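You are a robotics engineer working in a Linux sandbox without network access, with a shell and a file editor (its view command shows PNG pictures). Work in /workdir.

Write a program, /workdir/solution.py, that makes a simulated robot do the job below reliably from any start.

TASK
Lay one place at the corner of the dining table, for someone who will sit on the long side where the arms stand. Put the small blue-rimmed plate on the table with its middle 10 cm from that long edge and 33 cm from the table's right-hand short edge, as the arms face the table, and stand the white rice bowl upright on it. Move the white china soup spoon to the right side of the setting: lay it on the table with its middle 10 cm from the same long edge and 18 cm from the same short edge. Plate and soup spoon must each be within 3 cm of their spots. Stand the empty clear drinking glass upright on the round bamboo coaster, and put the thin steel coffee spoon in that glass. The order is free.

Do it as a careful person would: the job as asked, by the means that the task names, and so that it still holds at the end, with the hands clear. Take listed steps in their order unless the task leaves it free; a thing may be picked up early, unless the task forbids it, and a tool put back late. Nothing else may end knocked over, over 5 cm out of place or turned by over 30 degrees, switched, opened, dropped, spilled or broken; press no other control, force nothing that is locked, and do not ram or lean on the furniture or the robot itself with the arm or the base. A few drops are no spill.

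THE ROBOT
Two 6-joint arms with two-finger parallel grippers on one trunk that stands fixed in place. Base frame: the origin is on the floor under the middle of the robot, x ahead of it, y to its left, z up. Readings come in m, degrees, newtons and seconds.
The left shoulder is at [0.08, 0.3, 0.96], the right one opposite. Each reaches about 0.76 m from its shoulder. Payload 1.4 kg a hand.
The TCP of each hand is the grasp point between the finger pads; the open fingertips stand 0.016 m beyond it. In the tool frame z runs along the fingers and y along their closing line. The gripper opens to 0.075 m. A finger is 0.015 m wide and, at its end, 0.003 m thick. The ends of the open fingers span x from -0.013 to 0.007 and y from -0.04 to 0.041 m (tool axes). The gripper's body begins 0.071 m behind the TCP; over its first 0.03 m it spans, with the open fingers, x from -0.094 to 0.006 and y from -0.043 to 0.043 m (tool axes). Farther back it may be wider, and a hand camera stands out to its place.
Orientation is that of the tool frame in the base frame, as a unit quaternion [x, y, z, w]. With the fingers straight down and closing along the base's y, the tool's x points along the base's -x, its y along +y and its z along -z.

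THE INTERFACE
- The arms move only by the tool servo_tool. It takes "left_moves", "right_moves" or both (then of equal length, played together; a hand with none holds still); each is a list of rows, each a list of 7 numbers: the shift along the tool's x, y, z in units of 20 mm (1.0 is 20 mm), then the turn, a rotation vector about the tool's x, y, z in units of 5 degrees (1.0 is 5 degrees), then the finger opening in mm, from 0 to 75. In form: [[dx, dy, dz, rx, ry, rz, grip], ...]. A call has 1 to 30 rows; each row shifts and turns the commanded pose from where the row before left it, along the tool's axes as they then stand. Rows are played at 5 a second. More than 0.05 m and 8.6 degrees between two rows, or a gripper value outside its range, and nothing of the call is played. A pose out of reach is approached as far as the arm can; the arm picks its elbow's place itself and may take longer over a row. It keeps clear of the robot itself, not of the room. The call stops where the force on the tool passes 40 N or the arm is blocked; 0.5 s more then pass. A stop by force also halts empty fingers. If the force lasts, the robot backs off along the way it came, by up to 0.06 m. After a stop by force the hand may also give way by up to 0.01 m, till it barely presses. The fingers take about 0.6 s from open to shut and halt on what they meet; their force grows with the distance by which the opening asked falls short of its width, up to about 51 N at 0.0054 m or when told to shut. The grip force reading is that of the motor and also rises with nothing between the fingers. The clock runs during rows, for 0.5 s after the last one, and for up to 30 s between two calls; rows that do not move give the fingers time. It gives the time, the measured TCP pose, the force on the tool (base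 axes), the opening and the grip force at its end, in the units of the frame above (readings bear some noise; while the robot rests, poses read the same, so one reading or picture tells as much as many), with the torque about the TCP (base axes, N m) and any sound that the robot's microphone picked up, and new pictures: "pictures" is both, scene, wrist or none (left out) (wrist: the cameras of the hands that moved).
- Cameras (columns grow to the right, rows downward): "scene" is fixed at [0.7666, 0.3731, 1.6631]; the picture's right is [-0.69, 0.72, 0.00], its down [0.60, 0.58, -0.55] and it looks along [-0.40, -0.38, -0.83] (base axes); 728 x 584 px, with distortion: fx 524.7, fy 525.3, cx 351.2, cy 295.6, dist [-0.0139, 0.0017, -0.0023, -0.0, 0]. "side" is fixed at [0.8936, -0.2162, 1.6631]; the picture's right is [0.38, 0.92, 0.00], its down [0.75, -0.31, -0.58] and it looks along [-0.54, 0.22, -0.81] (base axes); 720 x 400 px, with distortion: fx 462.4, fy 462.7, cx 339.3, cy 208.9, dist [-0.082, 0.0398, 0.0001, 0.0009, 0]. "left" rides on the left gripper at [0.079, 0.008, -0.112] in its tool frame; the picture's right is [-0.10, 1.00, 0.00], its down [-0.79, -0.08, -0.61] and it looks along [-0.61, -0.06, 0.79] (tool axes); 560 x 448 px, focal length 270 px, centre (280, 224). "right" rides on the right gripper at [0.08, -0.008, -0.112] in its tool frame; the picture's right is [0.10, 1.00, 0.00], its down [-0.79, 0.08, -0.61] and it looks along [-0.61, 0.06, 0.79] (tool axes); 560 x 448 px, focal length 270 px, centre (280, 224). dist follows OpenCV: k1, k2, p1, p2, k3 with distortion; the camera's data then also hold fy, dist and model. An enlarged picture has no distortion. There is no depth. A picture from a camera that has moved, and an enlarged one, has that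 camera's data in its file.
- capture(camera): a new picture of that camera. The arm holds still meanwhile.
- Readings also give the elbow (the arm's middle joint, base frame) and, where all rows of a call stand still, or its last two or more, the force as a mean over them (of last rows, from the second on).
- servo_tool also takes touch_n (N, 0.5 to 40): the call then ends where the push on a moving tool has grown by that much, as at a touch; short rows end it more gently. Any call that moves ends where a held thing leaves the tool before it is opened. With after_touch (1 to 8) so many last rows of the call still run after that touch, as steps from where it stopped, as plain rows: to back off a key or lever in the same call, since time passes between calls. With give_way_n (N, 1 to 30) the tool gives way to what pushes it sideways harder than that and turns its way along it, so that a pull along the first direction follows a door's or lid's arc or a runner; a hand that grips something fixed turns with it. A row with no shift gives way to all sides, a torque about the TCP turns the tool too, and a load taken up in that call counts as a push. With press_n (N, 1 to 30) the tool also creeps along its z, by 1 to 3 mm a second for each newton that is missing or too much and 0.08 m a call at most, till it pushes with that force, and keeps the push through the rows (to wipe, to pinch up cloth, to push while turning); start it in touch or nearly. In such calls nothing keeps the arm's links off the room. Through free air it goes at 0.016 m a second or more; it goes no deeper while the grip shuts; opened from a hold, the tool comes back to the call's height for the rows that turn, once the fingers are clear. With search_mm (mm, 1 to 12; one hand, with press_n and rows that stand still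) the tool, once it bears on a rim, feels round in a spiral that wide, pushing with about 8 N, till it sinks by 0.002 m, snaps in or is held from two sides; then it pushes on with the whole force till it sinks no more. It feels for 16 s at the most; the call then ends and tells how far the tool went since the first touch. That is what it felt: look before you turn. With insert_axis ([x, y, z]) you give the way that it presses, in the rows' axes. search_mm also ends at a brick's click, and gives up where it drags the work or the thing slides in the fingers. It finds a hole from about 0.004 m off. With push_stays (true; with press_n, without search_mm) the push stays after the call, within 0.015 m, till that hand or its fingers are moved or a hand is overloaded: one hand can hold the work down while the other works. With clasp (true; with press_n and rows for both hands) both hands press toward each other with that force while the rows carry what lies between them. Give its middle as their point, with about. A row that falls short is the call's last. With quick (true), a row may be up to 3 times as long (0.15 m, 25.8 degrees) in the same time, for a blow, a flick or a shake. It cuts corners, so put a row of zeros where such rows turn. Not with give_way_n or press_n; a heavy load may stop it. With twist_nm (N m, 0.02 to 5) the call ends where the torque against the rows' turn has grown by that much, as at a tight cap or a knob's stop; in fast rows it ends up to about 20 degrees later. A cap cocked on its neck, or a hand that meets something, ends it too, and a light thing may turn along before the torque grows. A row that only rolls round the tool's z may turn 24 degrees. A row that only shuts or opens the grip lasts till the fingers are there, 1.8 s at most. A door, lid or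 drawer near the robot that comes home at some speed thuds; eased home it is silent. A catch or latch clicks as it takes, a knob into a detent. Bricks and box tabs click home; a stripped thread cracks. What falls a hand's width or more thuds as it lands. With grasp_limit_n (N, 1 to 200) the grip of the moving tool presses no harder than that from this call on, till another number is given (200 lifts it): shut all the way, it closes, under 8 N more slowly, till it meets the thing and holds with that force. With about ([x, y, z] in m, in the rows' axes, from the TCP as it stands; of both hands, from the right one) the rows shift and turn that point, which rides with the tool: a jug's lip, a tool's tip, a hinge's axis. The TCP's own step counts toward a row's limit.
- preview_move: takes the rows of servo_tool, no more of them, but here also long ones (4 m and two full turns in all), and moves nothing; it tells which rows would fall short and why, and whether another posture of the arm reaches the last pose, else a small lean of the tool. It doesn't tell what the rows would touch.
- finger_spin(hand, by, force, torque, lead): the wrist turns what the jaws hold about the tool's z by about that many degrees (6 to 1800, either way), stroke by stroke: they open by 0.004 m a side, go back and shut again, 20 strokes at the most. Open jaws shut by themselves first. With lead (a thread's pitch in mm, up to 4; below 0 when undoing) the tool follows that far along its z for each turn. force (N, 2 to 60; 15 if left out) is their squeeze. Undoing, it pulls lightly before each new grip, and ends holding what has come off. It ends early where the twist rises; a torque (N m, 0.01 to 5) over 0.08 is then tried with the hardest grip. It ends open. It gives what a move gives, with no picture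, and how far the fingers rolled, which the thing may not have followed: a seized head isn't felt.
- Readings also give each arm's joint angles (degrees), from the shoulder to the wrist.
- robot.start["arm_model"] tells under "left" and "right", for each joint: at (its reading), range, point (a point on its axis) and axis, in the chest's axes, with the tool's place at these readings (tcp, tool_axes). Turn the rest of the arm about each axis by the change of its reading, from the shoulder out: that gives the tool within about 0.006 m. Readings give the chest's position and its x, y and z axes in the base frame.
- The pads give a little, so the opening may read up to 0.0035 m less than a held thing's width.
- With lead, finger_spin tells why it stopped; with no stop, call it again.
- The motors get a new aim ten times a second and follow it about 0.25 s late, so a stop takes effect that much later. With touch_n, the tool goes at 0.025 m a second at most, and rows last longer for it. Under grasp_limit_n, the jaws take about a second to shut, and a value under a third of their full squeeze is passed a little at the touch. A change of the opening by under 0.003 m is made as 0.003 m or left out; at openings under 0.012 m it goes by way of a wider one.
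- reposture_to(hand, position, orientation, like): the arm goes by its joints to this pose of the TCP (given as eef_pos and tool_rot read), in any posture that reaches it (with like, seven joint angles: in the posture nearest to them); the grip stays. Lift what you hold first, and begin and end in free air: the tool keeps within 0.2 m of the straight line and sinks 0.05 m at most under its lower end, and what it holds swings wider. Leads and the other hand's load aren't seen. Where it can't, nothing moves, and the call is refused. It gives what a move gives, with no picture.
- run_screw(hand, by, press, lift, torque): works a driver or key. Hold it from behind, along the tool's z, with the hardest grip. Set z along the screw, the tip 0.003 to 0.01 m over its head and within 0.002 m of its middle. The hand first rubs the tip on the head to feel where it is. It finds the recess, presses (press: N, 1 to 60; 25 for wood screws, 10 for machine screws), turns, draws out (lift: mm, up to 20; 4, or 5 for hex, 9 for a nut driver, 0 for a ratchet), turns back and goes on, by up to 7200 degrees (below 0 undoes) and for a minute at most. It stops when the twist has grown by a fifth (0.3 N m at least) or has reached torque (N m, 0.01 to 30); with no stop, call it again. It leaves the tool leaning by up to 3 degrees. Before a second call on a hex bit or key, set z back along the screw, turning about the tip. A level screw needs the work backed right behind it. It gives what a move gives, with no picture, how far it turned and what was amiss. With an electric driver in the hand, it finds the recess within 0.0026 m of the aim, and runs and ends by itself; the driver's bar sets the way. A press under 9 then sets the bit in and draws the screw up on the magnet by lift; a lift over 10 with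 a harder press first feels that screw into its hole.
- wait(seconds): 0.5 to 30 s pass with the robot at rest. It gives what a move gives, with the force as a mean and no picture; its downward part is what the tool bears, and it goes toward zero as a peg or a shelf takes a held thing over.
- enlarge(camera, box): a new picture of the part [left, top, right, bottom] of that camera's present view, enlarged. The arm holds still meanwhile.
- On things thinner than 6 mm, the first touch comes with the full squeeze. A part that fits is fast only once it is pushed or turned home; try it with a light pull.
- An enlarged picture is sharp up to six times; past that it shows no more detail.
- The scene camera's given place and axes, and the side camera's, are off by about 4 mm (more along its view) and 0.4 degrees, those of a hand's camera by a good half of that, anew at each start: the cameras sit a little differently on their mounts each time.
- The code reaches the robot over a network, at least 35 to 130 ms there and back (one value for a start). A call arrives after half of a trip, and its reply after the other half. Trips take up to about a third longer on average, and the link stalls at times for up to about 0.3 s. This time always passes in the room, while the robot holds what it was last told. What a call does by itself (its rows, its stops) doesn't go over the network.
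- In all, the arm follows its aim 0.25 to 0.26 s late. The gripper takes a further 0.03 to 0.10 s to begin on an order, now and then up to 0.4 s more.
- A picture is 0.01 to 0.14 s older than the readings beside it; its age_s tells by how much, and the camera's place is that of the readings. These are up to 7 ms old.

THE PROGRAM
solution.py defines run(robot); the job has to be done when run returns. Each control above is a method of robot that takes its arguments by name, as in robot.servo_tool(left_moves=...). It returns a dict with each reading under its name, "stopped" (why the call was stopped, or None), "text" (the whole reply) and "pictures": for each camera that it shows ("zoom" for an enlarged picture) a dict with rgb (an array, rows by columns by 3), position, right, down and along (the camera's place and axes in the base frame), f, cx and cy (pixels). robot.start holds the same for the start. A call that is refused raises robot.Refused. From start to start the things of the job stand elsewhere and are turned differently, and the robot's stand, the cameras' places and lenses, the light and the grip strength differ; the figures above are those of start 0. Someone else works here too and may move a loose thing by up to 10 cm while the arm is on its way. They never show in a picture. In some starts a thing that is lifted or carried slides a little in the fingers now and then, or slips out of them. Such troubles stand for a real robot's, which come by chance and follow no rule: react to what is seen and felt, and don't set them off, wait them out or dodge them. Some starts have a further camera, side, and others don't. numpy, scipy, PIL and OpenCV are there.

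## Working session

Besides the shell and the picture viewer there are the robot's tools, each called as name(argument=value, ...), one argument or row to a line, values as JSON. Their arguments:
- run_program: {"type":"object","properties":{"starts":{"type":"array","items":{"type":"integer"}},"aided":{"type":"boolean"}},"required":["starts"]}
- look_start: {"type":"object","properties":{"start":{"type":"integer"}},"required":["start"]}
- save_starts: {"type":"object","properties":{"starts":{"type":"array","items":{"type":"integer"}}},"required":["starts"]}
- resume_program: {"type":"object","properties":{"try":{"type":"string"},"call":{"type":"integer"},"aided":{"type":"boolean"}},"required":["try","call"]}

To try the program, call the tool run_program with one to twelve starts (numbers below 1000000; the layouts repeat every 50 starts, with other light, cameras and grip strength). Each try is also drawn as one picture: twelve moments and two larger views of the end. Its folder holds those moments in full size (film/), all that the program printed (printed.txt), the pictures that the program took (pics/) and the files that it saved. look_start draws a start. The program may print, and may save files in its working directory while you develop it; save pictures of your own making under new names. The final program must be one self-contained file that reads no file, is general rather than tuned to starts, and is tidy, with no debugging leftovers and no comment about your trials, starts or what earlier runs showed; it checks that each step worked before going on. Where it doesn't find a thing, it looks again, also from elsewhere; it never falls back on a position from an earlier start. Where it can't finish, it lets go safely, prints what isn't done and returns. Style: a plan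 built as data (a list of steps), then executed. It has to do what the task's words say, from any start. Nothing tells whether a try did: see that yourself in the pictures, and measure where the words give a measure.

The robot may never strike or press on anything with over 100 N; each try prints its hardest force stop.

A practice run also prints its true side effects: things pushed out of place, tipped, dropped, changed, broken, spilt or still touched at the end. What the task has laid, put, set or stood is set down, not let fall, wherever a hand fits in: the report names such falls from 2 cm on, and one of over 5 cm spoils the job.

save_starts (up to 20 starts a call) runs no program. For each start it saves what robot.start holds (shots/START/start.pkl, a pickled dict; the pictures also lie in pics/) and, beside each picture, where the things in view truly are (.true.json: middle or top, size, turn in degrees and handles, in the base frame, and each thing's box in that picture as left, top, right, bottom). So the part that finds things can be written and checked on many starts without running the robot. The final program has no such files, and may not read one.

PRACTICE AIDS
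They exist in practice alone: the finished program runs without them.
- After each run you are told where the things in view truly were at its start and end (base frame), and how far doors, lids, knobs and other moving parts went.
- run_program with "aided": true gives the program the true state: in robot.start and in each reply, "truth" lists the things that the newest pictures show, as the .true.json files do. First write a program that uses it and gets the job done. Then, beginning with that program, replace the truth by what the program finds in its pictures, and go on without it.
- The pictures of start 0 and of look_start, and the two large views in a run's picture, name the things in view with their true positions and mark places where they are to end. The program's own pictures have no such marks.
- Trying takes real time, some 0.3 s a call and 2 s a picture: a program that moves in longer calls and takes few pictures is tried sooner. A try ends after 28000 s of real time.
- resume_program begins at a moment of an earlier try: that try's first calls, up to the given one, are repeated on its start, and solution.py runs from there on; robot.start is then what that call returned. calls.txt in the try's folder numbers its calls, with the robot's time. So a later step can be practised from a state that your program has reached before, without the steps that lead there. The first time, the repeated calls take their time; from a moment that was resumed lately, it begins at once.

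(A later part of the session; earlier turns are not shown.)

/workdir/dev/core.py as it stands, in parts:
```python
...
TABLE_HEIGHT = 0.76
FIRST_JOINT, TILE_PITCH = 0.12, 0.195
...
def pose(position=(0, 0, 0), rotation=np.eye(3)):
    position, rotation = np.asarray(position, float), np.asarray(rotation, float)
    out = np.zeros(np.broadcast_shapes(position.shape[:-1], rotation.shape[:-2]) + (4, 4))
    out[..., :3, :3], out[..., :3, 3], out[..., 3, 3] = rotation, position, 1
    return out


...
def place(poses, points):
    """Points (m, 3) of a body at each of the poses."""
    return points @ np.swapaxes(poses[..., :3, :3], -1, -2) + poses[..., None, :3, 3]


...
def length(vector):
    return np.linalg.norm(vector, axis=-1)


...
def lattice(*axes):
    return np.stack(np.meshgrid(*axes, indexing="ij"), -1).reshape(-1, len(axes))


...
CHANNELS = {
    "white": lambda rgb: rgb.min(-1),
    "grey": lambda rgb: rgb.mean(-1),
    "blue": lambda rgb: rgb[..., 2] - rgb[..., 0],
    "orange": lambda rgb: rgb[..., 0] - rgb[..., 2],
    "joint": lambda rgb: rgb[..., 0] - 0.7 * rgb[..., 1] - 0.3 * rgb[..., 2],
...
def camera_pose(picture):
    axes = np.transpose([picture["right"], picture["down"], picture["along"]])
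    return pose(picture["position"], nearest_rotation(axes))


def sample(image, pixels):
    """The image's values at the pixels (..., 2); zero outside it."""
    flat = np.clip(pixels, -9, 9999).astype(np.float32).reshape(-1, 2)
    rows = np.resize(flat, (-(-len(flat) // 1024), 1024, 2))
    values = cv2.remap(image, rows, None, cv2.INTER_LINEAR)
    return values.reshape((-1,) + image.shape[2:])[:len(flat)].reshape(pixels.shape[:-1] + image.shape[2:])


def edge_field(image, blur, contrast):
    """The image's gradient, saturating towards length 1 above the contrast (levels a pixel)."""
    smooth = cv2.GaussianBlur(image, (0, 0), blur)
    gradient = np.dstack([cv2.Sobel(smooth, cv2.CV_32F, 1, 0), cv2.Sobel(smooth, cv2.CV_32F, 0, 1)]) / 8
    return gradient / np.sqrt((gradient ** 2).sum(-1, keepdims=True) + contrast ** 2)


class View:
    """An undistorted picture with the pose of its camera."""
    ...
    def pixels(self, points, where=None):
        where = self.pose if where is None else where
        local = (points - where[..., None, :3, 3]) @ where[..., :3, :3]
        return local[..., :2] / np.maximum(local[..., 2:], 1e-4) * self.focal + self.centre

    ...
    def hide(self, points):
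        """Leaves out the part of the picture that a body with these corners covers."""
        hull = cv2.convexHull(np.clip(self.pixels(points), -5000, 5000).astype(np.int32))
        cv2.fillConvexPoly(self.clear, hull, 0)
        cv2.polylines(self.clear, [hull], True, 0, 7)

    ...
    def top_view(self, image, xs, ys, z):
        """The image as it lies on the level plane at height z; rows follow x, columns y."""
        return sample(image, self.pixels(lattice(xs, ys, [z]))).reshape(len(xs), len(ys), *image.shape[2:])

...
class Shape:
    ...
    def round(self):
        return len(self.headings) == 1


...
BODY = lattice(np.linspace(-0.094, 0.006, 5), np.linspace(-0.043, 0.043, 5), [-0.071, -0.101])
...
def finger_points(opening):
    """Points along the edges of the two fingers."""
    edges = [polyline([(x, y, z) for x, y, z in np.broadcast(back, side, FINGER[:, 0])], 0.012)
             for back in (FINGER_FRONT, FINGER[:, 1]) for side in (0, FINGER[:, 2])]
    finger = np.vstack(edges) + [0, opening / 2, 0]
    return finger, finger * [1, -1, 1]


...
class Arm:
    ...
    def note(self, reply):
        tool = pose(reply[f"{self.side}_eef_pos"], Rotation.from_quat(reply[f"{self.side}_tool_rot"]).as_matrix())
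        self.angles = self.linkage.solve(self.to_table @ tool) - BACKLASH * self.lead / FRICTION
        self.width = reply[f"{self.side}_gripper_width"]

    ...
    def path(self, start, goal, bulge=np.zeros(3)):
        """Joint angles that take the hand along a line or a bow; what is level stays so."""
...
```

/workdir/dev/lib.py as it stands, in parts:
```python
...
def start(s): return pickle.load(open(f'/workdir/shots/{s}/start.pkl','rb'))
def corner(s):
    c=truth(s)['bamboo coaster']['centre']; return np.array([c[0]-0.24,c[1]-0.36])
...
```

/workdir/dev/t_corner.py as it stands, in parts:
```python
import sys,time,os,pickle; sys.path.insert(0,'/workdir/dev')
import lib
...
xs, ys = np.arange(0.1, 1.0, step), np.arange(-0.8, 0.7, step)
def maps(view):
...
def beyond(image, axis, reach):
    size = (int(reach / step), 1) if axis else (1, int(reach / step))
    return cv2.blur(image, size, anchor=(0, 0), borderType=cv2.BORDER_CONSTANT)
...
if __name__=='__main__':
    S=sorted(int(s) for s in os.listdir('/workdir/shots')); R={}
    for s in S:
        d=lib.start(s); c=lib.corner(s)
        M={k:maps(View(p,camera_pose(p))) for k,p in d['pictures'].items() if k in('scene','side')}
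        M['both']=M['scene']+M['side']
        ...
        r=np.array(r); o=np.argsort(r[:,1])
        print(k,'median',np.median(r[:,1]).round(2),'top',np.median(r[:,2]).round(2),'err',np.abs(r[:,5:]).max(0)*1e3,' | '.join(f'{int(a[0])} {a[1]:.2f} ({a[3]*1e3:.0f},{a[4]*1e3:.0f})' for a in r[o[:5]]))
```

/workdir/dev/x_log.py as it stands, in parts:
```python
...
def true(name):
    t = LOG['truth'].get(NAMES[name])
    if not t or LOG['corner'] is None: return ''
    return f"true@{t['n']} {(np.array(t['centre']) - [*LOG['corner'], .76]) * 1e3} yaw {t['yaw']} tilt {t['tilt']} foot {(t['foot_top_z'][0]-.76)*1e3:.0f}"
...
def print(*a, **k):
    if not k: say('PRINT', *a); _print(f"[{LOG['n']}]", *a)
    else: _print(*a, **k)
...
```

```bash
cd /workdir && cat parts/3_things.py
```

```text
# ---------------------------------------------------------------------------------------------
# The things, and finding them. A thing's frame lies on the table under its middle; a spoon's
# x runs from the handle to the bowl.
# ---------------------------------------------------------------------------------------------

@dataclass
class Stroke:
    """A piece of outline, anticlockwise from above. The channel rises inward (sign 1), falls
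    inward (-1) or just changes (0)."""
    points: np.ndarray
    channel: str
    sign: int = 1
    weight: float = 1.0


@dataclass
class Shape:
    outline: list
    level: float                 # height of the outline's most telling part
    columns: np.ndarray          # the room it takes: upright cylinders (x, y, radius, top)
    headings: tuple = (0,)       # the ways it can be turned that look different
    contrast: float = 10.0
    sure: float = 0.5            # the match from which one picture counts as showing it
    faces_camera: bool = False   # the outline is a silhouette, given for a camera along x
    foot: float = 0.0            # the radius that it stands on
    floor: float = 0.0           # the height at which it bears another thing

    @property
    def round(self):
        return len(self.headings) == 1


def spoon_shape(handle, bowl, **rest):
    """handle: stations (x, half width, z); bowl: (x, half length, half width, z)."""
    side = polyline(handle, 0.004)
    oval = ring(bowl[1:3], bowl[3], 20, -160, 160) + [bowl[0], 0, 0]
    spine = polyline(handle, 0.012)
    columns = [(x, 0, half, z) for x, half, z in spine]
    columns += [(bowl[0] + k * (bowl[1] - bowl[2]), 0, bowl[2], bowl[3]) for k in (-1, 1)]
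    return Shape([Stroke(np.vstack([side[::-1], side * [1, -1, 1]]), "white", weight=1.5), Stroke(oval, "white")],
                 columns=np.array(columns), headings=tuple(range(0, 360, 4)), **rest)


PLATE_RADIUS, PLATE_RIM = 0.080, 0.021
BOWL_RADIUS, BOWL_RIM = 0.055, 0.056
GLASS_RADIUS, GLASS_FOOT, GLASS_FLOOR, GLASS_RIM = 0.036, 0.0295, 0.008, 0.085
COASTER_RADIUS, COASTER_TOP = 0.047, 0.006
GLASS_SIDE = polyline([ring(GLASS_FOOT, 0.004, 1, 84)[0], ring(GLASS_RADIUS, GLASS_RIM - 0.004, 1, 84)[0]], 0.006)

SHAPES = {
    "plate": Shape(
        [Stroke(ring(0.0742, 0.019), "blue", -1), Stroke(ring(0.0742, 0.019), "white"),
         Stroke(ring(PLATE_RADIUS, PLATE_RIM), "white")],
        PLATE_RIM, np.array([(0, 0, PLATE_RADIUS, PLATE_RIM)]), sure=0.28, foot=0.05, floor=0.008),
    "bowl": Shape(
        [Stroke(ring(BOWL_RADIUS, BOWL_RIM), "white")],
        BOWL_RIM, np.array([(0, 0, BOWL_RADIUS, BOWL_RIM)]), sure=0.4, foot=0.033),
    "coaster": Shape(
        [Stroke(ring(COASTER_RADIUS - 0.001, COASTER_TOP - 0.001), "orange")],
        COASTER_TOP, np.array([(0, 0, COASTER_RADIUS, COASTER_TOP)]), sure=0.28, floor=COASTER_TOP),
    "glass": Shape(
        [Stroke(ring(GLASS_RADIUS, GLASS_RIM), "grey", 0, 2.0),
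         Stroke(GLASS_SIDE, "grey", 0, 0.6), Stroke(GLASS_SIDE * [1, -1, 1], "grey", 0, 0.6),
         Stroke(ring(GLASS_FOOT, 0.002, 14, -70, 70), "grey", 0, 0.3)],
        GLASS_RIM, np.array([(0, 0, GLASS_RADIUS, GLASS_RIM)]), contrast=4.0, sure=0.25, faces_camera=True,
        foot=GLASS_FOOT, floor=GLASS_FLOOR),
    "soup spoon": spoon_shape(
        [(-0.068, 0.0066, 0.0025), (-0.047, 0.0082, 0.0066), (-0.005, 0.0046, 0.0184), (0.011, 0.0046, 0.0125)],
        (0.039, 0.028, 0.020, 0.012), level=0.012, sure=0.55),
    "coffee spoon": spoon_shape(
        [(-0.075, 0.0035, 0.003), (-0.050, 0.0041, 0.0065), (0.025, 0.0025, 0.0103), (0.044, 0.0023, 0.0065)],
        (0.059, 0.0157, 0.011, 0.005), level=0.007, sure=0.5),
}
# A thing in the hand, for the hand's camera and for the fixed ones. From close by, the glass shows just
# the near sides of its foot and rim; the steel spoon mirrors light or dark as it is turned.
GLASS_FRONT = replace(SHAPES["glass"], outline=[Stroke(ring(GLASS_FOOT, 0, 16, -60, 60), "grey", 0),
                                                Stroke(ring(GLASS_RADIUS, GLASS_RIM, 10, -28, 28), "grey", 0)])
STEEL = replace(SHAPES["coffee spoon"], contrast=4.0,
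                outline=[replace(stroke, channel="grey", sign=0) for stroke in SHAPES["coffee spoon"].outline])
HELD = {name: (shape, shape) for name, shape in SHAPES.items()}
HELD.update({"glass": (GLASS_FRONT, SHAPES["glass"]), "coffee spoon": (STEEL, STEEL)})
# The coffee spoon on its back lies on the flat of its handle, and only its two ends stand out.
ON_ITS_BACK = pose([0, 0, 0.0091], turn("y", -2.9) @ turn("x", 180))
ENDS = [polyline([(-0.056, 0.004, 0.0057), (-0.075, 0.0035, 0.003), (-0.075, -0.0035, 0.003), (-0.056, -0.004, 0.0057)], 0.004),
        polyline([(0.044, 0.0023, 0.0065), (0.028, 0.0025, 0.0097)], 0.004),
        polyline([(0.028, -0.0025, 0.0097), (0.044, -0.0023, 0.0065)], 0.004)]
OVERTURNED = replace(STEEL, level=0.004, sure=0.42, outline=[STEEL.outline[1]] + [
    Stroke(points, "white", weight=weight) for points, weight in zip(ENDS, (1.2, 0.4, 0.4))])
# The upper part of the coffee spoon's handle, along z from the spoon's tip, whichever way it is rolled.
HANDLE = Shape([Stroke(polyline([(0, side, 0.08), (0, side, 0.148)], 0.003), "grey", 0) for side in (-0.003, 0.003)],
               0, None, contrast=2.0, sure=0.24, faces_camera=True)


def on_end(where):
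    return abs(where[2, 0]) > 0.5


def on_its_back(where):
    return where[2, 2] < -0.9


def shape_at(name, where):
    return OVERTURNED if on_its_back(where) else SHAPES[name]


def match(shape, view, poses, blur=1):
    """How well the view shows the outline at each pose (at most 1), and the part of it in sight."""
    toward = place(inverse(poses), view.pose[None, :3, 3])[:, 0]
    if shape.faces_camera:
        poses = poses @ pose(rotation=turn("z", heading(toward)))
    score = in_sight = 0
    for stroke in shape.outline:
        pixels = view.pixels(place(poses, stroke.points))
        middles, legs = (pixels[:, 1:] + pixels[:, :-1]) / 2, np.diff(pixels, axis=1)
        legs /= length(legs)[..., None] + 1e-9
        edges = sample(view.edges(stroke.channel, blur, shape.contrast), middles)
        across = edges[..., 0] * legs[..., 1] - edges[..., 1] * legs[..., 0]
        if stroke.sign:
            fit = stroke.sign * across * np.sign(toward[:, 2:])
        else:
            fit = across ** 2 - (edges * legs).sum(-1) ** 2
        score = score + stroke.weight * fit.mean(1)
        in_sight = in_sight + stroke.weight * sample(view.clear, middles).mean(1)
    total = sum(stroke.weight for stroke in shape.outline)
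    return score / total, in_sight / total


def agreement(shape, views, poses, step):
    """The matches in all views together, for poses that lie a step (m) apart."""
    total = 0
    for view in views:
        step_in_pixels = step * view.focal[0] / view.distance(poses[:, :3, 3].mean(0))
        total = total + match(shape, view, poses, 1 if step_in_pixels < 2 else 2 if step_in_pixels < 4 else 3)[0]
    return total


def best_fit(shape, views, start, vary, steps):
    """Searches round the start in ever finer steps. vary(pose, step) gives the poses to try."""
    for step in steps:
        poses = vary(start, step)
        start = poses[agreement(shape, views, poses, step).argmax()]
    return start


def refine(shape, views, start, steps=(0.002, 0.0008, 0.0003)):
    """The best fitting pose near the start for a thing that stands on a level surface."""
    reach = np.arange(-3, 4)
    changes = lattice(reach, reach, [0], [0], [0], [0] if shape.round else 15 * reach)
    return best_fit(shape, views, start, lambda at, step: nudged(at, changes * step), steps)


def evidence(shape, views, where):
    """The match in each of the views that has enough of the outline in sight, best first."""
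    results = [np.ravel(match(shape, view, where[None])) for view in views]
    return sorted((score / max(in_sight, 0.6) for score, in_sight in results if in_sight > 0.3), reverse=True)


def sighting(shape, views, expected):
    """The thing's pose, if one of the views shows it within millimetres of the expected one."""
    where = refine(shape, views, expected)
    return where if max(evidence(shape, views, where), default=0) > shape.sure else None


def proposals(shape, views, rest, count):
    """The likeliest poses in the whole work area for a thing that lies as in the rest pose."""
    step, half, level = 0.002, 45, place(rest, shape.level * UP[None])[0, 2]
    xs, ys = (np.arange(low - half * step, high + half * step, step) for low, high in WORK_AREA)
    strokes = [stroke for stroke in shape.outline if np.ptp(stroke.points[:, 2]) < 0.02
               and abs(stroke.points[:, 2].mean() - shape.level) < 0.01]

    def as_complex(vectors, sign):
        numbers = vectors[..., 0] + 1j * vectors[..., 1]
        return sign * numbers if sign else numbers ** 2

    spectra = []
    for stroke in strokes:
        total = 0
        for view in views:
            top = view.top_view(CHANNELS[stroke.channel](view.rgb), xs, ys, level)
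            clear = cv2.erode(view.top_view(view.clear, xs, ys, level), np.ones((5, 5)))
            total = total + as_complex(edge_field(top, 0.9, shape.contrast)[..., ::-1], stroke.sign) * clear
        spectra.append(fft2(total.astype(np.complex64)))
    scores = []
    for angle in shape.headings:
        product = 0
        for stroke, spectrum in zip(strokes, spectra):
            points = polyline(place(rest, stroke.points) @ turn("z", angle).T, step / 2)[:, :2]
            legs = np.diff(points, axis=0)
            inward = unit(legs[:, ::-1] * [-1, 1]) * np.sign(rest[2, 2])
            kernel = np.zeros(spectrum.shape, np.complex64)
            np.add.at(kernel, tuple(np.round(points[1:] / step).astype(int).T),
                      as_complex(inward, abs(stroke.sign)) * stroke.weight / len(legs))
            product = product + spectrum * fft2(kernel).conj()
        scores.append(ifft2(product).real[half:-half, half:-half])
    best, which = np.max(scores, 0), np.argmax(scores, 0)
    peaks = np.argwhere(best == cv2.dilate(best, np.ones((9, 9))))
    peaks = peaks[np.argsort(-best[tuple(peaks.T)])[:count]]
    return [pose([xs[i + half], ys[j + half], 0], turn("z", shape.headings[which[i, j]])) @ rest for i, j in peaks]


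def slid_grip(name, views, hand, grip):
    """The hand's pose on the thing if the views (from the hand, fixed) clearly show a change, else None.

    A thing slides across the fingers and out of them (mm); a spoon that hangs from them swings (degrees).
    """
    if on_end(hand @ inverse(grip)):
        slides = lattice([-3, 0, 3], [-2, 0, 2], [-2, 0, 2, 4], [0], np.arange(-24, 25, 1.5), [0])
    else:
        depths = np.arange(-2, 31 if name == "glass" else 7, 2)
        slides = lattice(np.arange(-44, 45, 2), [-2, 0, 2], depths, [0], [-3, 0, 3], [0])
    grips = grip @ inverse(nudged(pose(), np.c_[slides[:, :3] / 1000, np.radians(slides[:, 3:])]))
    scores = sum(agreement(shape, seen, hand @ inverse(grips), 0.0015) for shape, seen in zip(HELD[name], views))
    slight = (length(slides[:, :3]) <= 8) & (length(slides[:, 3:]) <= 5)
    return grips[scores.argmax()] if scores.max() > scores[slight].max() + 0.15 else None


def leaning_match(views, glass):
    """The best match of a handle that stands on the glass's floor and leans on its rim, and its pose."""
    rims, tips = lattice(np.arange(360), np.arange(-0.028, -0.015, 0.002)).T
    leans = np.degrees(np.arctan2(GLASS_RADIUS - 0.003 - tips, GLASS_RIM - GLASS_FLOOR))
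    poses = glass @ pose(rotation=turn("z", rims)) @ pose(np.outer(tips, [1, 0, 0]) + GLASS_FLOOR * UP, turn("y", leans))
    scores, in_sight = np.sum([match(HANDLE, view, poses) for view in views], 0)
    scores /= in_sight + 0.5
    return scores.max(), poses[scores.argmax()]
```

```bash
cd /workdir && cat parts/8_planner.py parts/4_linkage.py
```

```text
# ---------------------------------------------------------------------------------------------
# Choosing grips and routes
# ---------------------------------------------------------------------------------------------

@dataclass
class Grips:
    """The ways to hold a thing: poses of the hand in the thing's frame, each with its way out."""
    hands: np.ndarray
    exits: np.ndarray
    costs: np.ndarray
    opening: float               # on the way in and out
    widths: tuple                # the least and the most that the opening reads on the thing
    squeeze: float
    weight: float
    press: float = 0.0           # how far the hand aims lower, so that its tips surely touch the table


def round_the_body():
    tilts = np.arange(35, 66, 5)
    hands = pose([-0.008, 0, 0.042], aimed(0, tilts))
    return hands, -0.07 * hands[:, :3, 2], np.abs(tilts - 48) / 30


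def by_the_wall(point, slope, leans, way_out):
    """One finger on each face of the wall at -x, whose slope is given from the vertical."""
    leans, rolls = lattice(leans, [-90, 90]).T
    square = aimed(0, slope, rolls)
    return pose(point, square @ turn("y", -leans)) @ pose([0.004, 0, 0]), -way_out * square[:, :3, 2], np.abs(leans) / 40


def by_the_handle(points, tips, rest=pose()):
    """Across the handle of a spoon in the rest pose, at the first of the points if possible, with the
    fingertips at a height over the table."""
    choices, leans, ends, cants = lattice(np.arange(len(points)), np.arange(-30, 56, 5), [0, 180], [0, -14, 14]).T
    points, axes = place(rest, np.array(points))[choices], turn("x", cants) @ aimed(ends, leans)
    beyond = (points[:, 2] - tips - FINGER_FRONT * np.abs(np.sin(np.radians(leans)))) / np.cos(np.radians(leans))
    hands = pose(points + (beyond - FINGERTIP)[:, None] * axes[:, :3, 2], axes)
    costs = (leans / 50) ** 2 + 2 * choices + np.abs(cants) / 3
    return inverse(rest) @ hands, np.tile(0.045 * rest[2, :3], (len(hands), 1)), costs


def either(*ways):
    return map(np.concatenate, zip(*ways))


GRIPS = {
    "glass": Grips(*round_the_body(), FULLY_OPEN, (0.055, 0.0735), 25, 1.8),
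    "plate": Grips(*by_the_wall([-0.0735, 0, 0.0185], 62, [0], 0.05), 0.015, (0.0005, 0.012), 200, 2.2),
    "bowl": Grips(*by_the_wall([-0.048, 0, 0.042], 20, np.arange(-15, 46, 15), 0.05), 0.024, (0.0005, 0.014), 200, 1.5),
    "soup spoon": Grips(*by_the_handle([(-0.012, 0, 0.013), (-0.04, 0, 0.006)], 0.003), 0.03, (0.004, 0.02), 200, 0.3),
    "coffee spoon": Grips(*either(by_the_handle([(-0.037, 0, 0.006), (0.01, 0, 0.008)], 0),
                                  by_the_handle([(-0.067, 0, 0.003), (0.035, 0, 0.008)], 0, ON_ITS_BACK)),
                          0.026, (0.001, 0.013), 200, 0.2, 0.003),
}
HOVER = 0.025
LEAST_GAP, EASY_GAP = 0.004, 0.02
LEAST_MARGIN, EASY_MARGIN = np.radians(3), np.radians(18)


@dataclass
class Places:
    """Poses that would do for a thing, what each costs, what it then stands on or in, and from
    how high it comes down."""
    poses: np.ndarray
    costs: np.ndarray
    support: str = None
    drop: float = HOVER


@dataclass
class Move:
    """One taking and putting: the grip's number, and the thing's poses."""
    cost: float
    name: str
    arm: Arm
    grip: int
    source: np.ndarray
    target: np.ndarray
    places: Places


def thing_balls(name):
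    own = SHAPES[name].columns
    if not SHAPES[name].round:
        return np.c_[own[:, :2], own[:, 3] - 0.002, np.minimum(own[:, 2], 0.012)]
    radius, top = own[0, 2:]
    foot = SHAPES[name].foot
    return balls(np.vstack([ring(radius, top, 24), ring((radius + foot) / 2, top / 2, 24), ring(foot, 0, 16),
                            ring(foot / 2, 0, 8)]), 0)


def gaps(body, poses, obstacles):
    """The room between the balls and each obstacle (first axis), for each of the body's poses."""
    x, y, z = np.moveaxis(place(poses, body[:, :3]).astype(np.float32), -1, 0)
    rooms = []
    for at_x, at_y, radius, top in obstacles.astype(np.float32):
        aside = np.sqrt((x - at_x) ** 2 + (y - at_y) ** 2) - radius
        rooms.append((np.maximum(aside, z - top) - body[:, 3]).min(-1))
    return np.array(rooms)


def gap(body, poses, obstacles):
    return gaps(body, poses, obstacles).min(0)


def penalty(value, least, easy):
    """Nothing from easy on, growing to 3 at least, and endless below that."""
    return np.where(value < least, np.inf, 3 * np.clip((easy - value) / (easy - least), 0, 1) ** 2)


def hold_costs(arm, name, poses, rise, obstacles):
    """For the thing at each pose and each grip: the cost of being there, of the way out and of rising."""
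    grips = GRIPS[name]
    hands = poses[:, None] @ grips.hands
    exits = turned(poses[:, None, :3, :3], grips.exits)
    stations = np.stack([hands, shifted(hands, exits / 2), shifted(hands, exits), shifted(hands, rise * UP)], 2)
    angles = arm.angles_for(stations.reshape(-1, 4, 4)).reshape(stations.shape[:3] + (6,))
    costs = penalty(arm.linkage.margin(angles).min(-1), LEAST_MARGIN, EASY_MARGIN)
    costs += 0.5 * (angles[..., 0, 4] - np.pi / 2) ** 2
    body = arm.balls(grips.opening)
    behind_fingers = body[body[:, 2] < FINGER[-2, 0]]
    usable = np.argwhere(np.isfinite(costs))
    for batch in np.array_split(usable, len(usable) // 300 + 1):
        index = tuple(batch.T)
        room = np.minimum(gap(body, stations[index], obstacles), gap(behind_fingers, stations[index], TABLE))
        costs[index] += penalty(room.min(-1), LEAST_GAP, EASY_GAP)
    return costs


def put_costs(scene, arm, name, places, ignored=()):
    room = gap(thing_balls(name), places.poses, scene.obstacles(name, places.support, *ignored))
    costs = hold_costs(arm, name, places.poses, places.drop, scene.obstacles(name, *ignored))
    return costs + (places.costs + penalty(room, LEAST_GAP, EASY_GAP / 2))[:, None]


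def still_fits(scene, arm, target, places):
    """Whether the load can be put at the target as things stand now."""
    if places.support and apart(target, scene.things[places.support]) > 0.015:
        return False
    costs = put_costs(scene, arm, arm.load.name, replace(places, poses=target[None], costs=np.zeros(1)))
    return np.isfinite(costs[0, arm.load.grip])


def turned_about(where, headings):
    return where @ pose(rotation=turn("z", np.asarray(headings, float)))


def best_move(scene, name, places, ignored=()):
    """The cheapest way for one hand to take the thing to one of the places, or None."""
    sources = turned_about(scene.things[name], np.arange(0, 360, 6) if SHAPES[name].round else [0])
    moves = []
    for arm in scene.arms:
        take = hold_costs(arm, name, sources, HOVER, scene.obstacles(name, *ignored))
        put = put_costs(scene, arm, name, places, ignored)
        totals = take.min(0) + put.min(0) + GRIPS[name].costs
        grip = np.argmin(totals + [0.3 * scene.tries[name, arm.side, k] for k in range(len(totals))])
        moves.append(Move(totals[grip], name, arm, grip, sources[take[:, grip].argmin()],
                          places.poses[put[:, grip].argmin()], places))
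    best = min(moves, key=lambda move: move.cost)
    return best if np.isfinite(best.cost) else None


def spare_places(scene, name, own):
    """The thing's own place and free ones on the table, the nearer to that the cheaper."""
    x, y, headings = lattice([0.09, 0.13], np.arange(0.09, 0.66, 0.04), np.arange(0, 360, 20)).T
    poses = pose(np.c_[x, y, np.zeros(len(x))], turn("z", headings)) @ (ON_ITS_BACK if on_its_back(own) else pose())
    poses = np.vstack([own[None], poses[gap(thing_balls(name), poses, scene.obstacles(name)) > EASY_GAP]])
    return Places(poses, 2 * apart(poses, own))


def plan_move(scene, name, places):
    """The next move that brings the thing to the places: straight there, or by a spare place."""
    direct = best_move(scene, name, places)
    if direct and direct.cost < 3.5:
        return direct
    spare = spare_places(scene, name, scene.things[name])
    onward = np.min([hold_costs(arm, name, spare.poses, HOVER, scene.obstacles(name)) + GRIPS[name].costs
                     + put_costs(scene, arm, name, places).min(0) for arm in scene.arms], axis=(0, 2))
    spare.costs = spare.costs + onward + 1
    moves = [move for move in (direct, best_move(scene, name, spare)) if move]
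    return min(moves, key=lambda move: move.cost, default=None)


def clear_the_way(scene, name, places):
    """A move that takes aside the thing which keeps the named one from the places, or None."""
    for other, where in scene.things.items():
        if other in (name, places.support) or other not in GRIPS or on_end(where):
            continue
        wanted = best_move(scene, name, places, (other,))
        if wanted:
            spare = spare_places(scene, other, where)
            room = np.minimum(apart(spare.poses, wanted.source), apart(spare.poses, wanted.target))
            spare.costs = spare.costs + penalty(room, 0.15, 0.25)
            move = best_move(scene, other, spare)
            if move:
                return move
    return None


def route(arm, goal, obstacles):
    """Legs of joint angles to the goal: as low and straight as leaves enough room, and with a load
    not along the table's edge."""
    start, body = arm.hand, arm.balls(arm.opening)
    if arm.load:
        held = thing_balls(arm.load.name)
        body = np.vstack([body, balls(place(inverse(arm.load.hand), held[:, :3]), held[:, 3])])
    obstacles = np.vstack([obstacles, TABLE])

    def from_edge(hands):
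        return (hands @ inverse(arm.load.hand))[:, :2, 3].min() if arm.load else np.inf

    at_ends = gaps(body, np.array([start, goal]), obstacles).min(1) - 0.002
    wanted, needed = np.minimum(at_ends, 0.015 if arm.load else 0.03), np.minimum(at_ends, LEAST_GAP)
    inland = min(from_edge(np.array([start, goal])) - 0.002, 0.05)
    sideways, inward = unit(np.cross((goal - start)[:3, 3], UP)), unit((arm.base - start[:3, 3]) * [1, 1, 0])
    options = lattice([0, 0.015, 0.03, 0.05, 0.07, 0.1, 0.14, 0.2], np.arange(-0.15, 0.151, 0.03), [0, 0.07])
    best, least_lack = None, np.inf
    for rise, bow, pull in options[np.argsort(np.abs(options) @ [5, 1, 2], kind="stable")]:
        height = min(start[2, 3], goal[2, 3]) + rise
        up, over = (shifted(end, max(0, height - end[2, 3]) * UP) for end in (start, goal))
        legs = [arm.path(*leg) for leg in ((start, up), (up, over, bow * sideways + pull * inward), (over, goal))
                if not np.allclose(*leg[:2])]
        angles = np.vstack(legs or [arm.angles])
        least_margin = min(np.radians(2), arm.linkage.margin(angles[[0, -1]]).min() - 1e-3)
        if arm.linkage.margin(angles).min() < least_margin:
            continue
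        hands = arm.hand_at(angles)
        room = gaps(body, hands, obstacles).min(1)
        lack = max(*(wanted - room), inland - from_edge(hands))
        if lack <= 0:
            return legs
        if lack < least_lack and (room >= needed).all():
            best, least_lack = legs, lack
    if best is None:
        raise Trouble(f"no clear way for the {arm.side} hand")
    return best


# ---------------------------------------------------------------------------------------------
# An arm's joints. Their angles are in radians.
# ---------------------------------------------------------------------------------------------

JOINTS = [0, 1, 3, 4, 5, 6]
LEAST_BEND = np.radians(12)
# The beam that the arms stand on: its middle, from the chest, and half its size.
BEAM_MIDDLE, BEAM_HALF = np.array([0.04, 0, -0.128]), np.array([0.121, 0.43, 0.03])


def spin(axis, angles):
    return rotation(np.asarray(angles)[..., None] * axis)


def turned(rotations, vectors):
    return (rotations @ vectors[..., None])[..., 0]


def angle_about(axis, a, b):
    return np.arctan2(np.cross(a, b) @ axis, (a * b).sum(-1) - (a @ axis) * (b @ axis))


class Linkage:
    """The arm as its motors know it: a yaw joint, three pitch joints, wrist yaw and roll."""

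    def __init__(self, model, chest):
        self.axes = unit(np.array(model["axis"])[JOINTS]) @ chest[:3, :3].T
        self.points = place(chest, np.array(model["point"])[JOINTS])
        self.home = np.radians(model["at"])[JOINTS]
        self.limits = np.radians(model["range"])[JOINTS].T
        self.tcp = chest @ pose(model["tcp"], nearest_rotation(np.transpose(model["tool_axes"])))
        self.bend = angle_about(self.axes[1], *np.diff(self.points[1:4], axis=0))
        self.limits[0, 2] = max(self.limits[0, 2], self.home[2] - self.bend + LEAST_BEND)
        self.beam = chest[:3, 3] + BEAM_MIDDLE
        # What could meet the beam (link, point, room it needs): the wrist, the camera and the gripper's body.
        on_hand = place(self.tcp, np.array([(0.08, 0, -0.112), (-0.094, 0.043, -0.1), (-0.094, -0.043, -0.1)]))
        self.bulges = [(2, self.points[3], 0.052), (3, self.points[4], 0.068), *zip([5] * 3, on_hand, (0.04, 0.02, 0.02))]

    def motions(self, angles):
        """How each link has moved from its home."""
        turns = rotation((angles - self.home)[..., None] * self.axes)
        own = pose(self.points - turned(turns, self.points), turns)
        return list(itertools.accumulate(np.moveaxis(own, -3, 0), np.matmul))

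    def tool(self, angles):
        return self.motions(angles)[-1] @ self.tcp

    def solve(self, tools):
        """The joint angles for the tool poses; for one out of reach, the elbow is past its limit."""
        (yaw, pitch, _, _, swing, roll), (base, shoulder, elbow, hinge, _, hub) = self.axes, self.points
        wrist = hub + roll * ((self.points[4] - hub) @ roll)
        motion = tools @ inverse(self.tcp)
        reach = place(motion, wrist[None])[..., 0, :] - base
        yawed = angle_about(yaw, wrist - base, reach)
        back = spin(yaw, -yawed)
        rest = back @ motion[..., :3, :3]
        fingers = rest @ roll
        pitched = angle_about(pitch, swing, np.cross(pitch, fingers) * (swing @ np.cross(pitch, roll)))
        swung = angle_about(swing, roll, turned(spin(pitch, -pitched), fingers))
        rolled = angle_about(roll, swing, spin(swing, -swung) @ spin(pitch, -pitched) @ rest @ swing)
        span = turned(back, reach) + base - spin(pitch, pitched) @ (wrist - hinge) - shoulder
        upper, fore = elbow - shoulder, hinge - elbow
        cosine = (length(span) ** 2 - upper @ upper - fore @ fore) / (2 * length(upper) * length(fore))
        bent = np.arccos(np.clip(cosine, -1, 1)) - self.bend
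        raised = angle_about(pitch, upper + spin(pitch, bent) @ fore, span)
        return self.home + np.stack([yawed, raised, bent, pitched - raised - bent, swung, rolled], -1)

    def margin(self, angles):
        """How far the joints can turn before they meet their limits, or the arm the beam."""
        margin = np.minimum(angles - self.limits[0], self.limits[1] - angles).min(-1)
        motions = self.motions(angles)
        for link, point, room in self.bulges:
            outside = np.abs(place(motions[link], point[None])[..., 0, :] - self.beam) - BEAM_HALF
            margin = np.minimum(margin, (length(np.maximum(outside, 0)) - room) / 0.15)
        return margin

    def levers(self, angles, point):
        """The torque on each joint for each newton that weighs on the point of the tool."""
        motions = np.stack(self.motions(angles), -3)
        axes = turned(motions[..., :3, :3], self.axes)
        hubs = turned(motions[..., :3, :3], self.points) + motions[..., :3, 3]
        return np.cross(axes, place(self.tool(angles), point[None]) - hubs) @ -UP
```

```bash
cd /workdir && cat > /tmp/t2.py <<'EOF'
import sys; sys.path.insert(0,'/workdir/dev')
from t_corner import *
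def maps2(view,blur,contrast):
    seen = cv2.erode(np.floor(view.top_view(view.clear, xs, ys, TABLE_HEIGHT) + 0.01), np.ones((4*blur+1,)*2))
    warmth = edge_field(view.top_view(CHANNELS["orange"](view.rgb), xs, ys, TABLE_HEIGHT), blur, contrast)
    return np.array([warmth[...,1]*seen,warmth[...,0]*seen])
S=sorted(int(s) for s in os.listdir('/workdir/shots')); R={}; PH={}
for s in S:
    d=lib.start(s); c=lib.corner(s)
    V={k:View(p,camera_pose(p)) for k,p in d['pictures'].items()}
    for k in ('left','right'):
        hand=pose(d[k+'_eef_pos'],Rotation.from_quat(d[k+'_tool_rot']).as_matrix())
        for part in (*finger_points(.075), BODY): V[k].hide(place(hand, part))
    J={k:maps(V[k])[0] for k in ('scene','side')}
    BB={bc:{k:maps2(V[k],*bc) for k in V} for bc in [(5,2),(6,3)]}
    for ks in (['scene'],['side'],['scene','side']):
        j=sum(J[k] for k in ks); cand=[]; m=[]
        for axis,(v,lo,hi) in enumerate([(xs,.15,.55),(ys,-.8,-.05)]):
            prof=cv2.GaussianBlur(j[axis][xs>.25].sum(1-axis)[None],(0,0),1.5)[0]; vv=v[v>.25] if axis==0 else v
            ph=np.arange(0,TILE_PITCH,.001); comb=np.interp(ph[:,None]+FIRST_JOINT+TILE_PITCH*np.arange(-6,6),vv,prof,0,0).sum(1)
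            err=(ph-c[axis]+TILE_PITCH/2)%TILE_PITCH-TILE_PITCH/2
            m+=[comb[np.abs(err)>.025].max()/comb[np.abs(err)<=.025].max(),err[comb.argmax()]*1e3]
            cc=ph[comb.argmax()]+TILE_PITCH*np.arange(-6,6); cand.append(cc[(cc>lo)&(cc<hi)])
        PH.setdefault('+'.join(ks),[]).append((s,*m))
        cand=lattice(*cand); idx=tuple(np.round((cand-[xs[0],ys[0]])/step).astype(int).T); true=length(cand-c)<.04
        if not true.any(): continue
        for bc,B in BB.items():
            for wh,re in [(1,(.3,.3)),(2,(.3,.3)),(1,(.2,.2)),(1,(.12,.12)),(2,(.12,.12))]:
                b=sum(B[k] for k in ks)+wh*(B['left']+B['right'])
                sc=sum(beyond(b[axis],1-axis,re[axis]) for axis in range(2))[idx]
                R.setdefault(('+'.join(ks),bc,wh,re),[]).append((s,sc[true].max()-sc[~true].max(),sc[true].max(),*(cand[~true][sc[~true].argmax()]-c)))
for k,r in PH.items():
    r=np.array(r); print(k,[(int(a[0]),a[1].round(2),a[2].round()) for a in r[np.argsort(-r[:,1])[:3]]],[(int(a[0]),a[3].round(2),a[4].round()) for a in r[np.argsort(-r[:,3])[:3]]],np.abs(r[:,[2,4]]).max(0))
for k,r in sorted(R.items()):
    r=np.array(r); o=np.argsort(r[:,1])
    print(*k,len(r),'med',np.median(r[:,1]).round(2),'top',np.median(r[:,2]).round(1),'|'.join(f'{int(a[0])} {a[1]:.2f} ({a[3]*1e3:.0f},{a[4]*1e3:.0f})' for a in r[o[:3]]))
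EOF
time python /tmp/t2.py | sed 's/np.float64//g'
```

```text
scene [(4032, (0.21), (-8.0)), (30, (0.17), (7.0)), (4006, (0.15), (-2.0))] [(4032, (0.14), (4.0)), (10, (0.13), (-5.0)), (60464, (0.13), (2.0))] [16. 16.]
side [(4038, (0.26), (-6.0)), (2, (0.23), (0.0)), (3022, (0.19), (-1.0))] [(35, (0.23), (8.0)), (756, (0.23), (-2.0)), (2021, (0.23), (-6.0))] [ 9. 11.]
scene+side [(27, (0.21), (-2.0)), (3038, (0.2), (4.0)), (40262, (0.2), (-5.0))] [(3036, (0.29), (-12.0)), (2021, (0.24), (-7.0)), (3017, (0.2), (6.0))] [14. 15.]
scene (5, 2) 1 (0.12, 0.12) 143 med 1.76 top 2.9 21 -0.45 (-1,211)|30 0.24 (202,-8)|4038 0.43 (190,1)
scene (5, 2) 1 (0.2, 0.2) 143 med 1.6 top 2.6 21 -0.39 (194,211)|30 0.40 (202,-8)|4038 0.59 (190,1)
scene (5, 2) 1 (0.3, 0.3) 143 med 1.47 top 2.3 21 -0.13 (-1,211)|4022 0.29 (-9,205)|4026 0.36 (-5,192)
scene (5, 2) 2 (0.12, 0.12) 143 med 2.77 top 4.3 21 -0.44 (194,16)|30 0.09 (202,-8)|4038 0.48 (190,1)
scene (5, 2) 2 (0.3, 0.3) 143 med 2.17 top 3.3 21 0.17 (194,211)|4022 0.34 (-9,205)|4026 0.65 (-5,192)
scene (6, 3) 1 (0.12, 0.12) 143 med 1.71 top 2.5 21 -0.14 (-1,211)|30 0.54 (202,-8)|4038 0.57 (190,1)
scene (6, 3) 1 (0.2, 0.2) 143 med 1.47 top 2.1 21 -0.31 (194,211)|30 0.44 (202,-8)|4026 0.58 (-5,192)
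scene (6, 3) 1 (0.3, 0.3) 143 med 1.25 top 1.9 21 -0.02 (-1,211)|4026 0.32 (-5,192)|4022 0.38 (-9,205)
scene (6, 3) 2 (0.12, 0.12) 143 med 2.66 top 3.8 21 -0.13 (194,16)|30 0.55 (202,-8)|4038 0.70 (190,1)
scene (6, 3) 2 (0.3, 0.3) 143 med 1.81 top 2.7 21 0.14 (194,211)|4026 0.53 (190,192)|4022 0.54 (-9,205)
scene+side (5, 2) 1 (0.12, 0.12) 143 med 2.65 top 4.4 70565 0.20 (0,199)|30 0.26 (200,-5)|15 0.49 (-2,193)
scene+side (5, 2) 1 (0.2, 0.2) 143 med 2.4 top 4.0 70565 0.21 (0,199)|21 0.76 (-1,203)|15 0.85 (-2,193)
scene+side (5, 2) 1 (0.3, 0.3) 143 med 2.13 top 3.5 70565 0.36 (0,199)|3015 0.87 (-8,195)|4015 0.98 (-1,190)
scene+side (5, 2) 2 (0.12, 0.12) 143 med 3.76 top 5.9 30 0.11 (200,-5)|70565 0.38 (0,199)|15 0.75 (-2,193)
scene+side (5, 2) 2 (0.3, 0.3) 143 med 2.92 top 4.5 70565 0.59 (0,199)|4026 1.28 (-4,192)|4022 1.28 (-7,204)
scene+side (6, 3) 1 (0.12, 0.12) 143 med 2.56 top 3.8 70565 0.49 (0,199)|30 0.61 (200,-5)|15 0.70 (-2,193)
scene+side (6, 3) 1 (0.2, 0.2) 143 med 2.14 top 3.2 70565 0.36 (0,199)|30 0.73 (5,190)|21 0.78 (-1,203)
scene+side (6, 3) 1 (0.3, 0.3) 143 med 1.78 top 2.8 70565 0.39 (0,199)|3015 0.81 (-8,195)|4015 0.85 (-1,190)
scene+side (6, 3) 2 (0.12, 0.12) 143 med 3.61 top 5.1 30 0.59 (200,-5)|70565 0.69 (0,199)|21 1.02 (194,8)
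scene+side (6, 3) 2 (0.3, 0.3) 143 med 2.41 top 3.6 70565 0.61 (0,199)|4026 1.10 (-4,192)|4015 1.24 (-1,190)
side (5, 2) 1 (0.12, 0.12) 143 med 1.92 top 2.9 30 -0.56 (197,-0)|4023 -0.09 (195,-4)|70565 0.05 (2,186)
side (5, 2) 1 (0.2, 0.2) 143 med 1.78 top 2.6 70565 -0.18 (2,186)|30 0.10 (197,-0)|3021 0.36 (194,198)
side (5, 2) 1 (0.3, 0.3) 143 med 1.44 top 2.3 70565 -0.07 (2,186)|4015 0.44 (-2,190)|3038 0.45 (1,190)
side (5, 2) 2 (0.12, 0.12) 143 med 3.01 top 4.4 30 -0.71 (197,-0)|4023 -0.07 (195,-4)|70565 0.16 (2,186)
side (5, 2) 2 (0.3, 0.3) 143 med 2.15 top 3.3 70565 0.12 (2,186)|34 0.67 (199,193)|3021 0.73 (194,3)
side (6, 3) 1 (0.12, 0.12) 143 med 1.8 top 2.5 30 -0.19 (197,-0)|4023 0.13 (195,-4)|70565 0.13 (2,186)
side (6, 3) 1 (0.2, 0.2) 143 med 1.58 top 2.2 70565 -0.07 (2,186)|3021 0.21 (194,198)|30 0.21 (197,-0)
side (6, 3) 1 (0.3, 0.3) 143 med 1.19 top 1.8 70565 -0.02 (2,186)|3038 0.33 (1,190)|3021 0.33 (194,198)
side (6, 3) 2 (0.12, 0.12) 143 med 2.89 top 3.8 30 -0.19 (197,-0)|70565 0.24 (2,186)|4023 0.26 (195,-4)
side (6, 3) 2 (0.3, 0.3) 143 med 1.74 top 2.6 70565 0.14 (2,186)|34 0.44 (199,193)|3021 0.61 (194,3)
real	1m8.651s
user	2m6.649s
sys	0m8.171s
```

```bash
cd /workdir && cat > /tmp/t3.py <<'EOF'
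import sys; sys.path.insert(0,'/workdir/dev')
from t_corner import *
S=sorted(int(s) for s in os.listdir('/workdir/shots')); R={}
cell=lattice(*[np.arange(.015,.11,.005)]*2,[0])
def warm(view,at):
    px=view.pixels(cell+[*at,TABLE_HEIGHT]); seen=sample(view.clear,px)>.99
    return (np.median(CHANNELS['orange'](sample(view.rgb,px)[seen])) if seen.any() else 0), seen.mean()
def contrast(view,at,sat):
    w,s=warm(view,at); out=0
    for d in ([-FIRST_JOINT,0],[0,-FIRST_JOINT]):
        w2,s2=warm(view,at+d); out+=sat(w-w2)*min(s,s2,.3)/.3
    return out
for s in S:
    d=lib.start(s); c=lib.corner(s)
    V={k:View(p,camera_pose(p)) for k,p in d['pictures'].items()}
    for k in ('left','right'):
        hand=pose(d[k+'_eef_pos'],Rotation.from_quat(d[k+'_tool_rot']).as_matrix())
        for part in (*finger_points(.075), BODY): V[k].hide(place(hand, part))
    cand=c+np.random.default_rng(s).normal(0,.006,2)+TILE_PITCH*lattice([0,-1,1],[0,-2,-1,1,2])
    for n,sat in [('lin',lambda v:v/50),('tanh',lambda v:np.tanh(v/50))]:
        C={k:np.array([contrast(v,a,sat) for a in cand]) for k,v in V.items()}
        for ks in (['scene'],['side'],['scene','side'],[]):
            sc=sum(C[k] for k in ks+['left','right'])
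            R.setdefault(('+'.join(ks),n),[]).append((s,sc[0]-sc[1:].max(),sc[0],*(cand[1+sc[1:].argmax()]-c)))
for k,r in sorted(R.items()):
    r=np.array(r); o=np.argsort(r[:,1])
    print(*k,len(r),'med',np.median(r[:,1]).round(2),'top',np.median(r[:,2]).round(1),'|'.join(f'{int(a[0])} {a[1]:.2f} of {a[2]:.2f} ({a[3]*1e3:.0f},{a[4]*1e3:.0f})' for a in r[o[:4]]))
EOF
time python /tmp/t3.py
```

```text
 lin 143 med 2.48 top 3.2 3030 0.55 of 1.67 (209,383)|30 0.67 of 1.42 (204,394)|3021 0.77 of 1.36 (205,-2)|80666 0.81 of 1.25 (191,11)
 tanh 143 med 1.23 top 1.8 30 0.30 of 0.89 (204,4)|2021 0.35 of 0.92 (195,-4)|21 0.38 of 0.94 (197,9)|3030 0.38 of 0.99 (209,383)
scene lin 143 med 4.56 top 5.8 21 0.83 of 1.52 (197,9)|4026 1.73 of 2.30 (-8,388)|26 1.91 of 2.32 (-12,372)|24 2.10 of 3.86 (203,2)
scene tanh 143 med 2.48 top 3.5 21 0.32 of 0.94 (197,9)|4026 0.90 of 1.41 (-8,388)|26 1.14 of 1.52 (-207,-18)|4038 1.35 of 2.73 (200,2)
scene+side lin 143 med 6.66 top 8.2 3038 2.80 of 4.07 (1,206)|4034 3.05 of 4.59 (-8,198)|21 3.13 of 4.34 (197,9)|3034 3.28 of 5.00 (4,195)
scene+side tanh 143 med 3.76 top 5.2 3038 1.65 of 2.79 (1,206)|21 1.65 of 2.71 (197,9)|30 1.89 of 3.26 (204,4)|4026 1.95 of 3.09 (-8,193)
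side lin 143 med 4.51 top 5.7 30 0.91 of 1.95 (204,4)|3038 1.09 of 1.68 (196,11)|4023 1.37 of 2.02 (-3,399)|80666 1.72 of 2.61 (191,11)
side tanh 143 med 2.45 top 3.5 30 0.45 of 1.42 (204,4)|4023 0.62 of 1.21 (-3,399)|3038 0.62 of 1.12 (196,11)|3012 1.06 of 2.17 (9,390)
real	0m5.607s
user	0m6.127s
sys	0m0.959s
```

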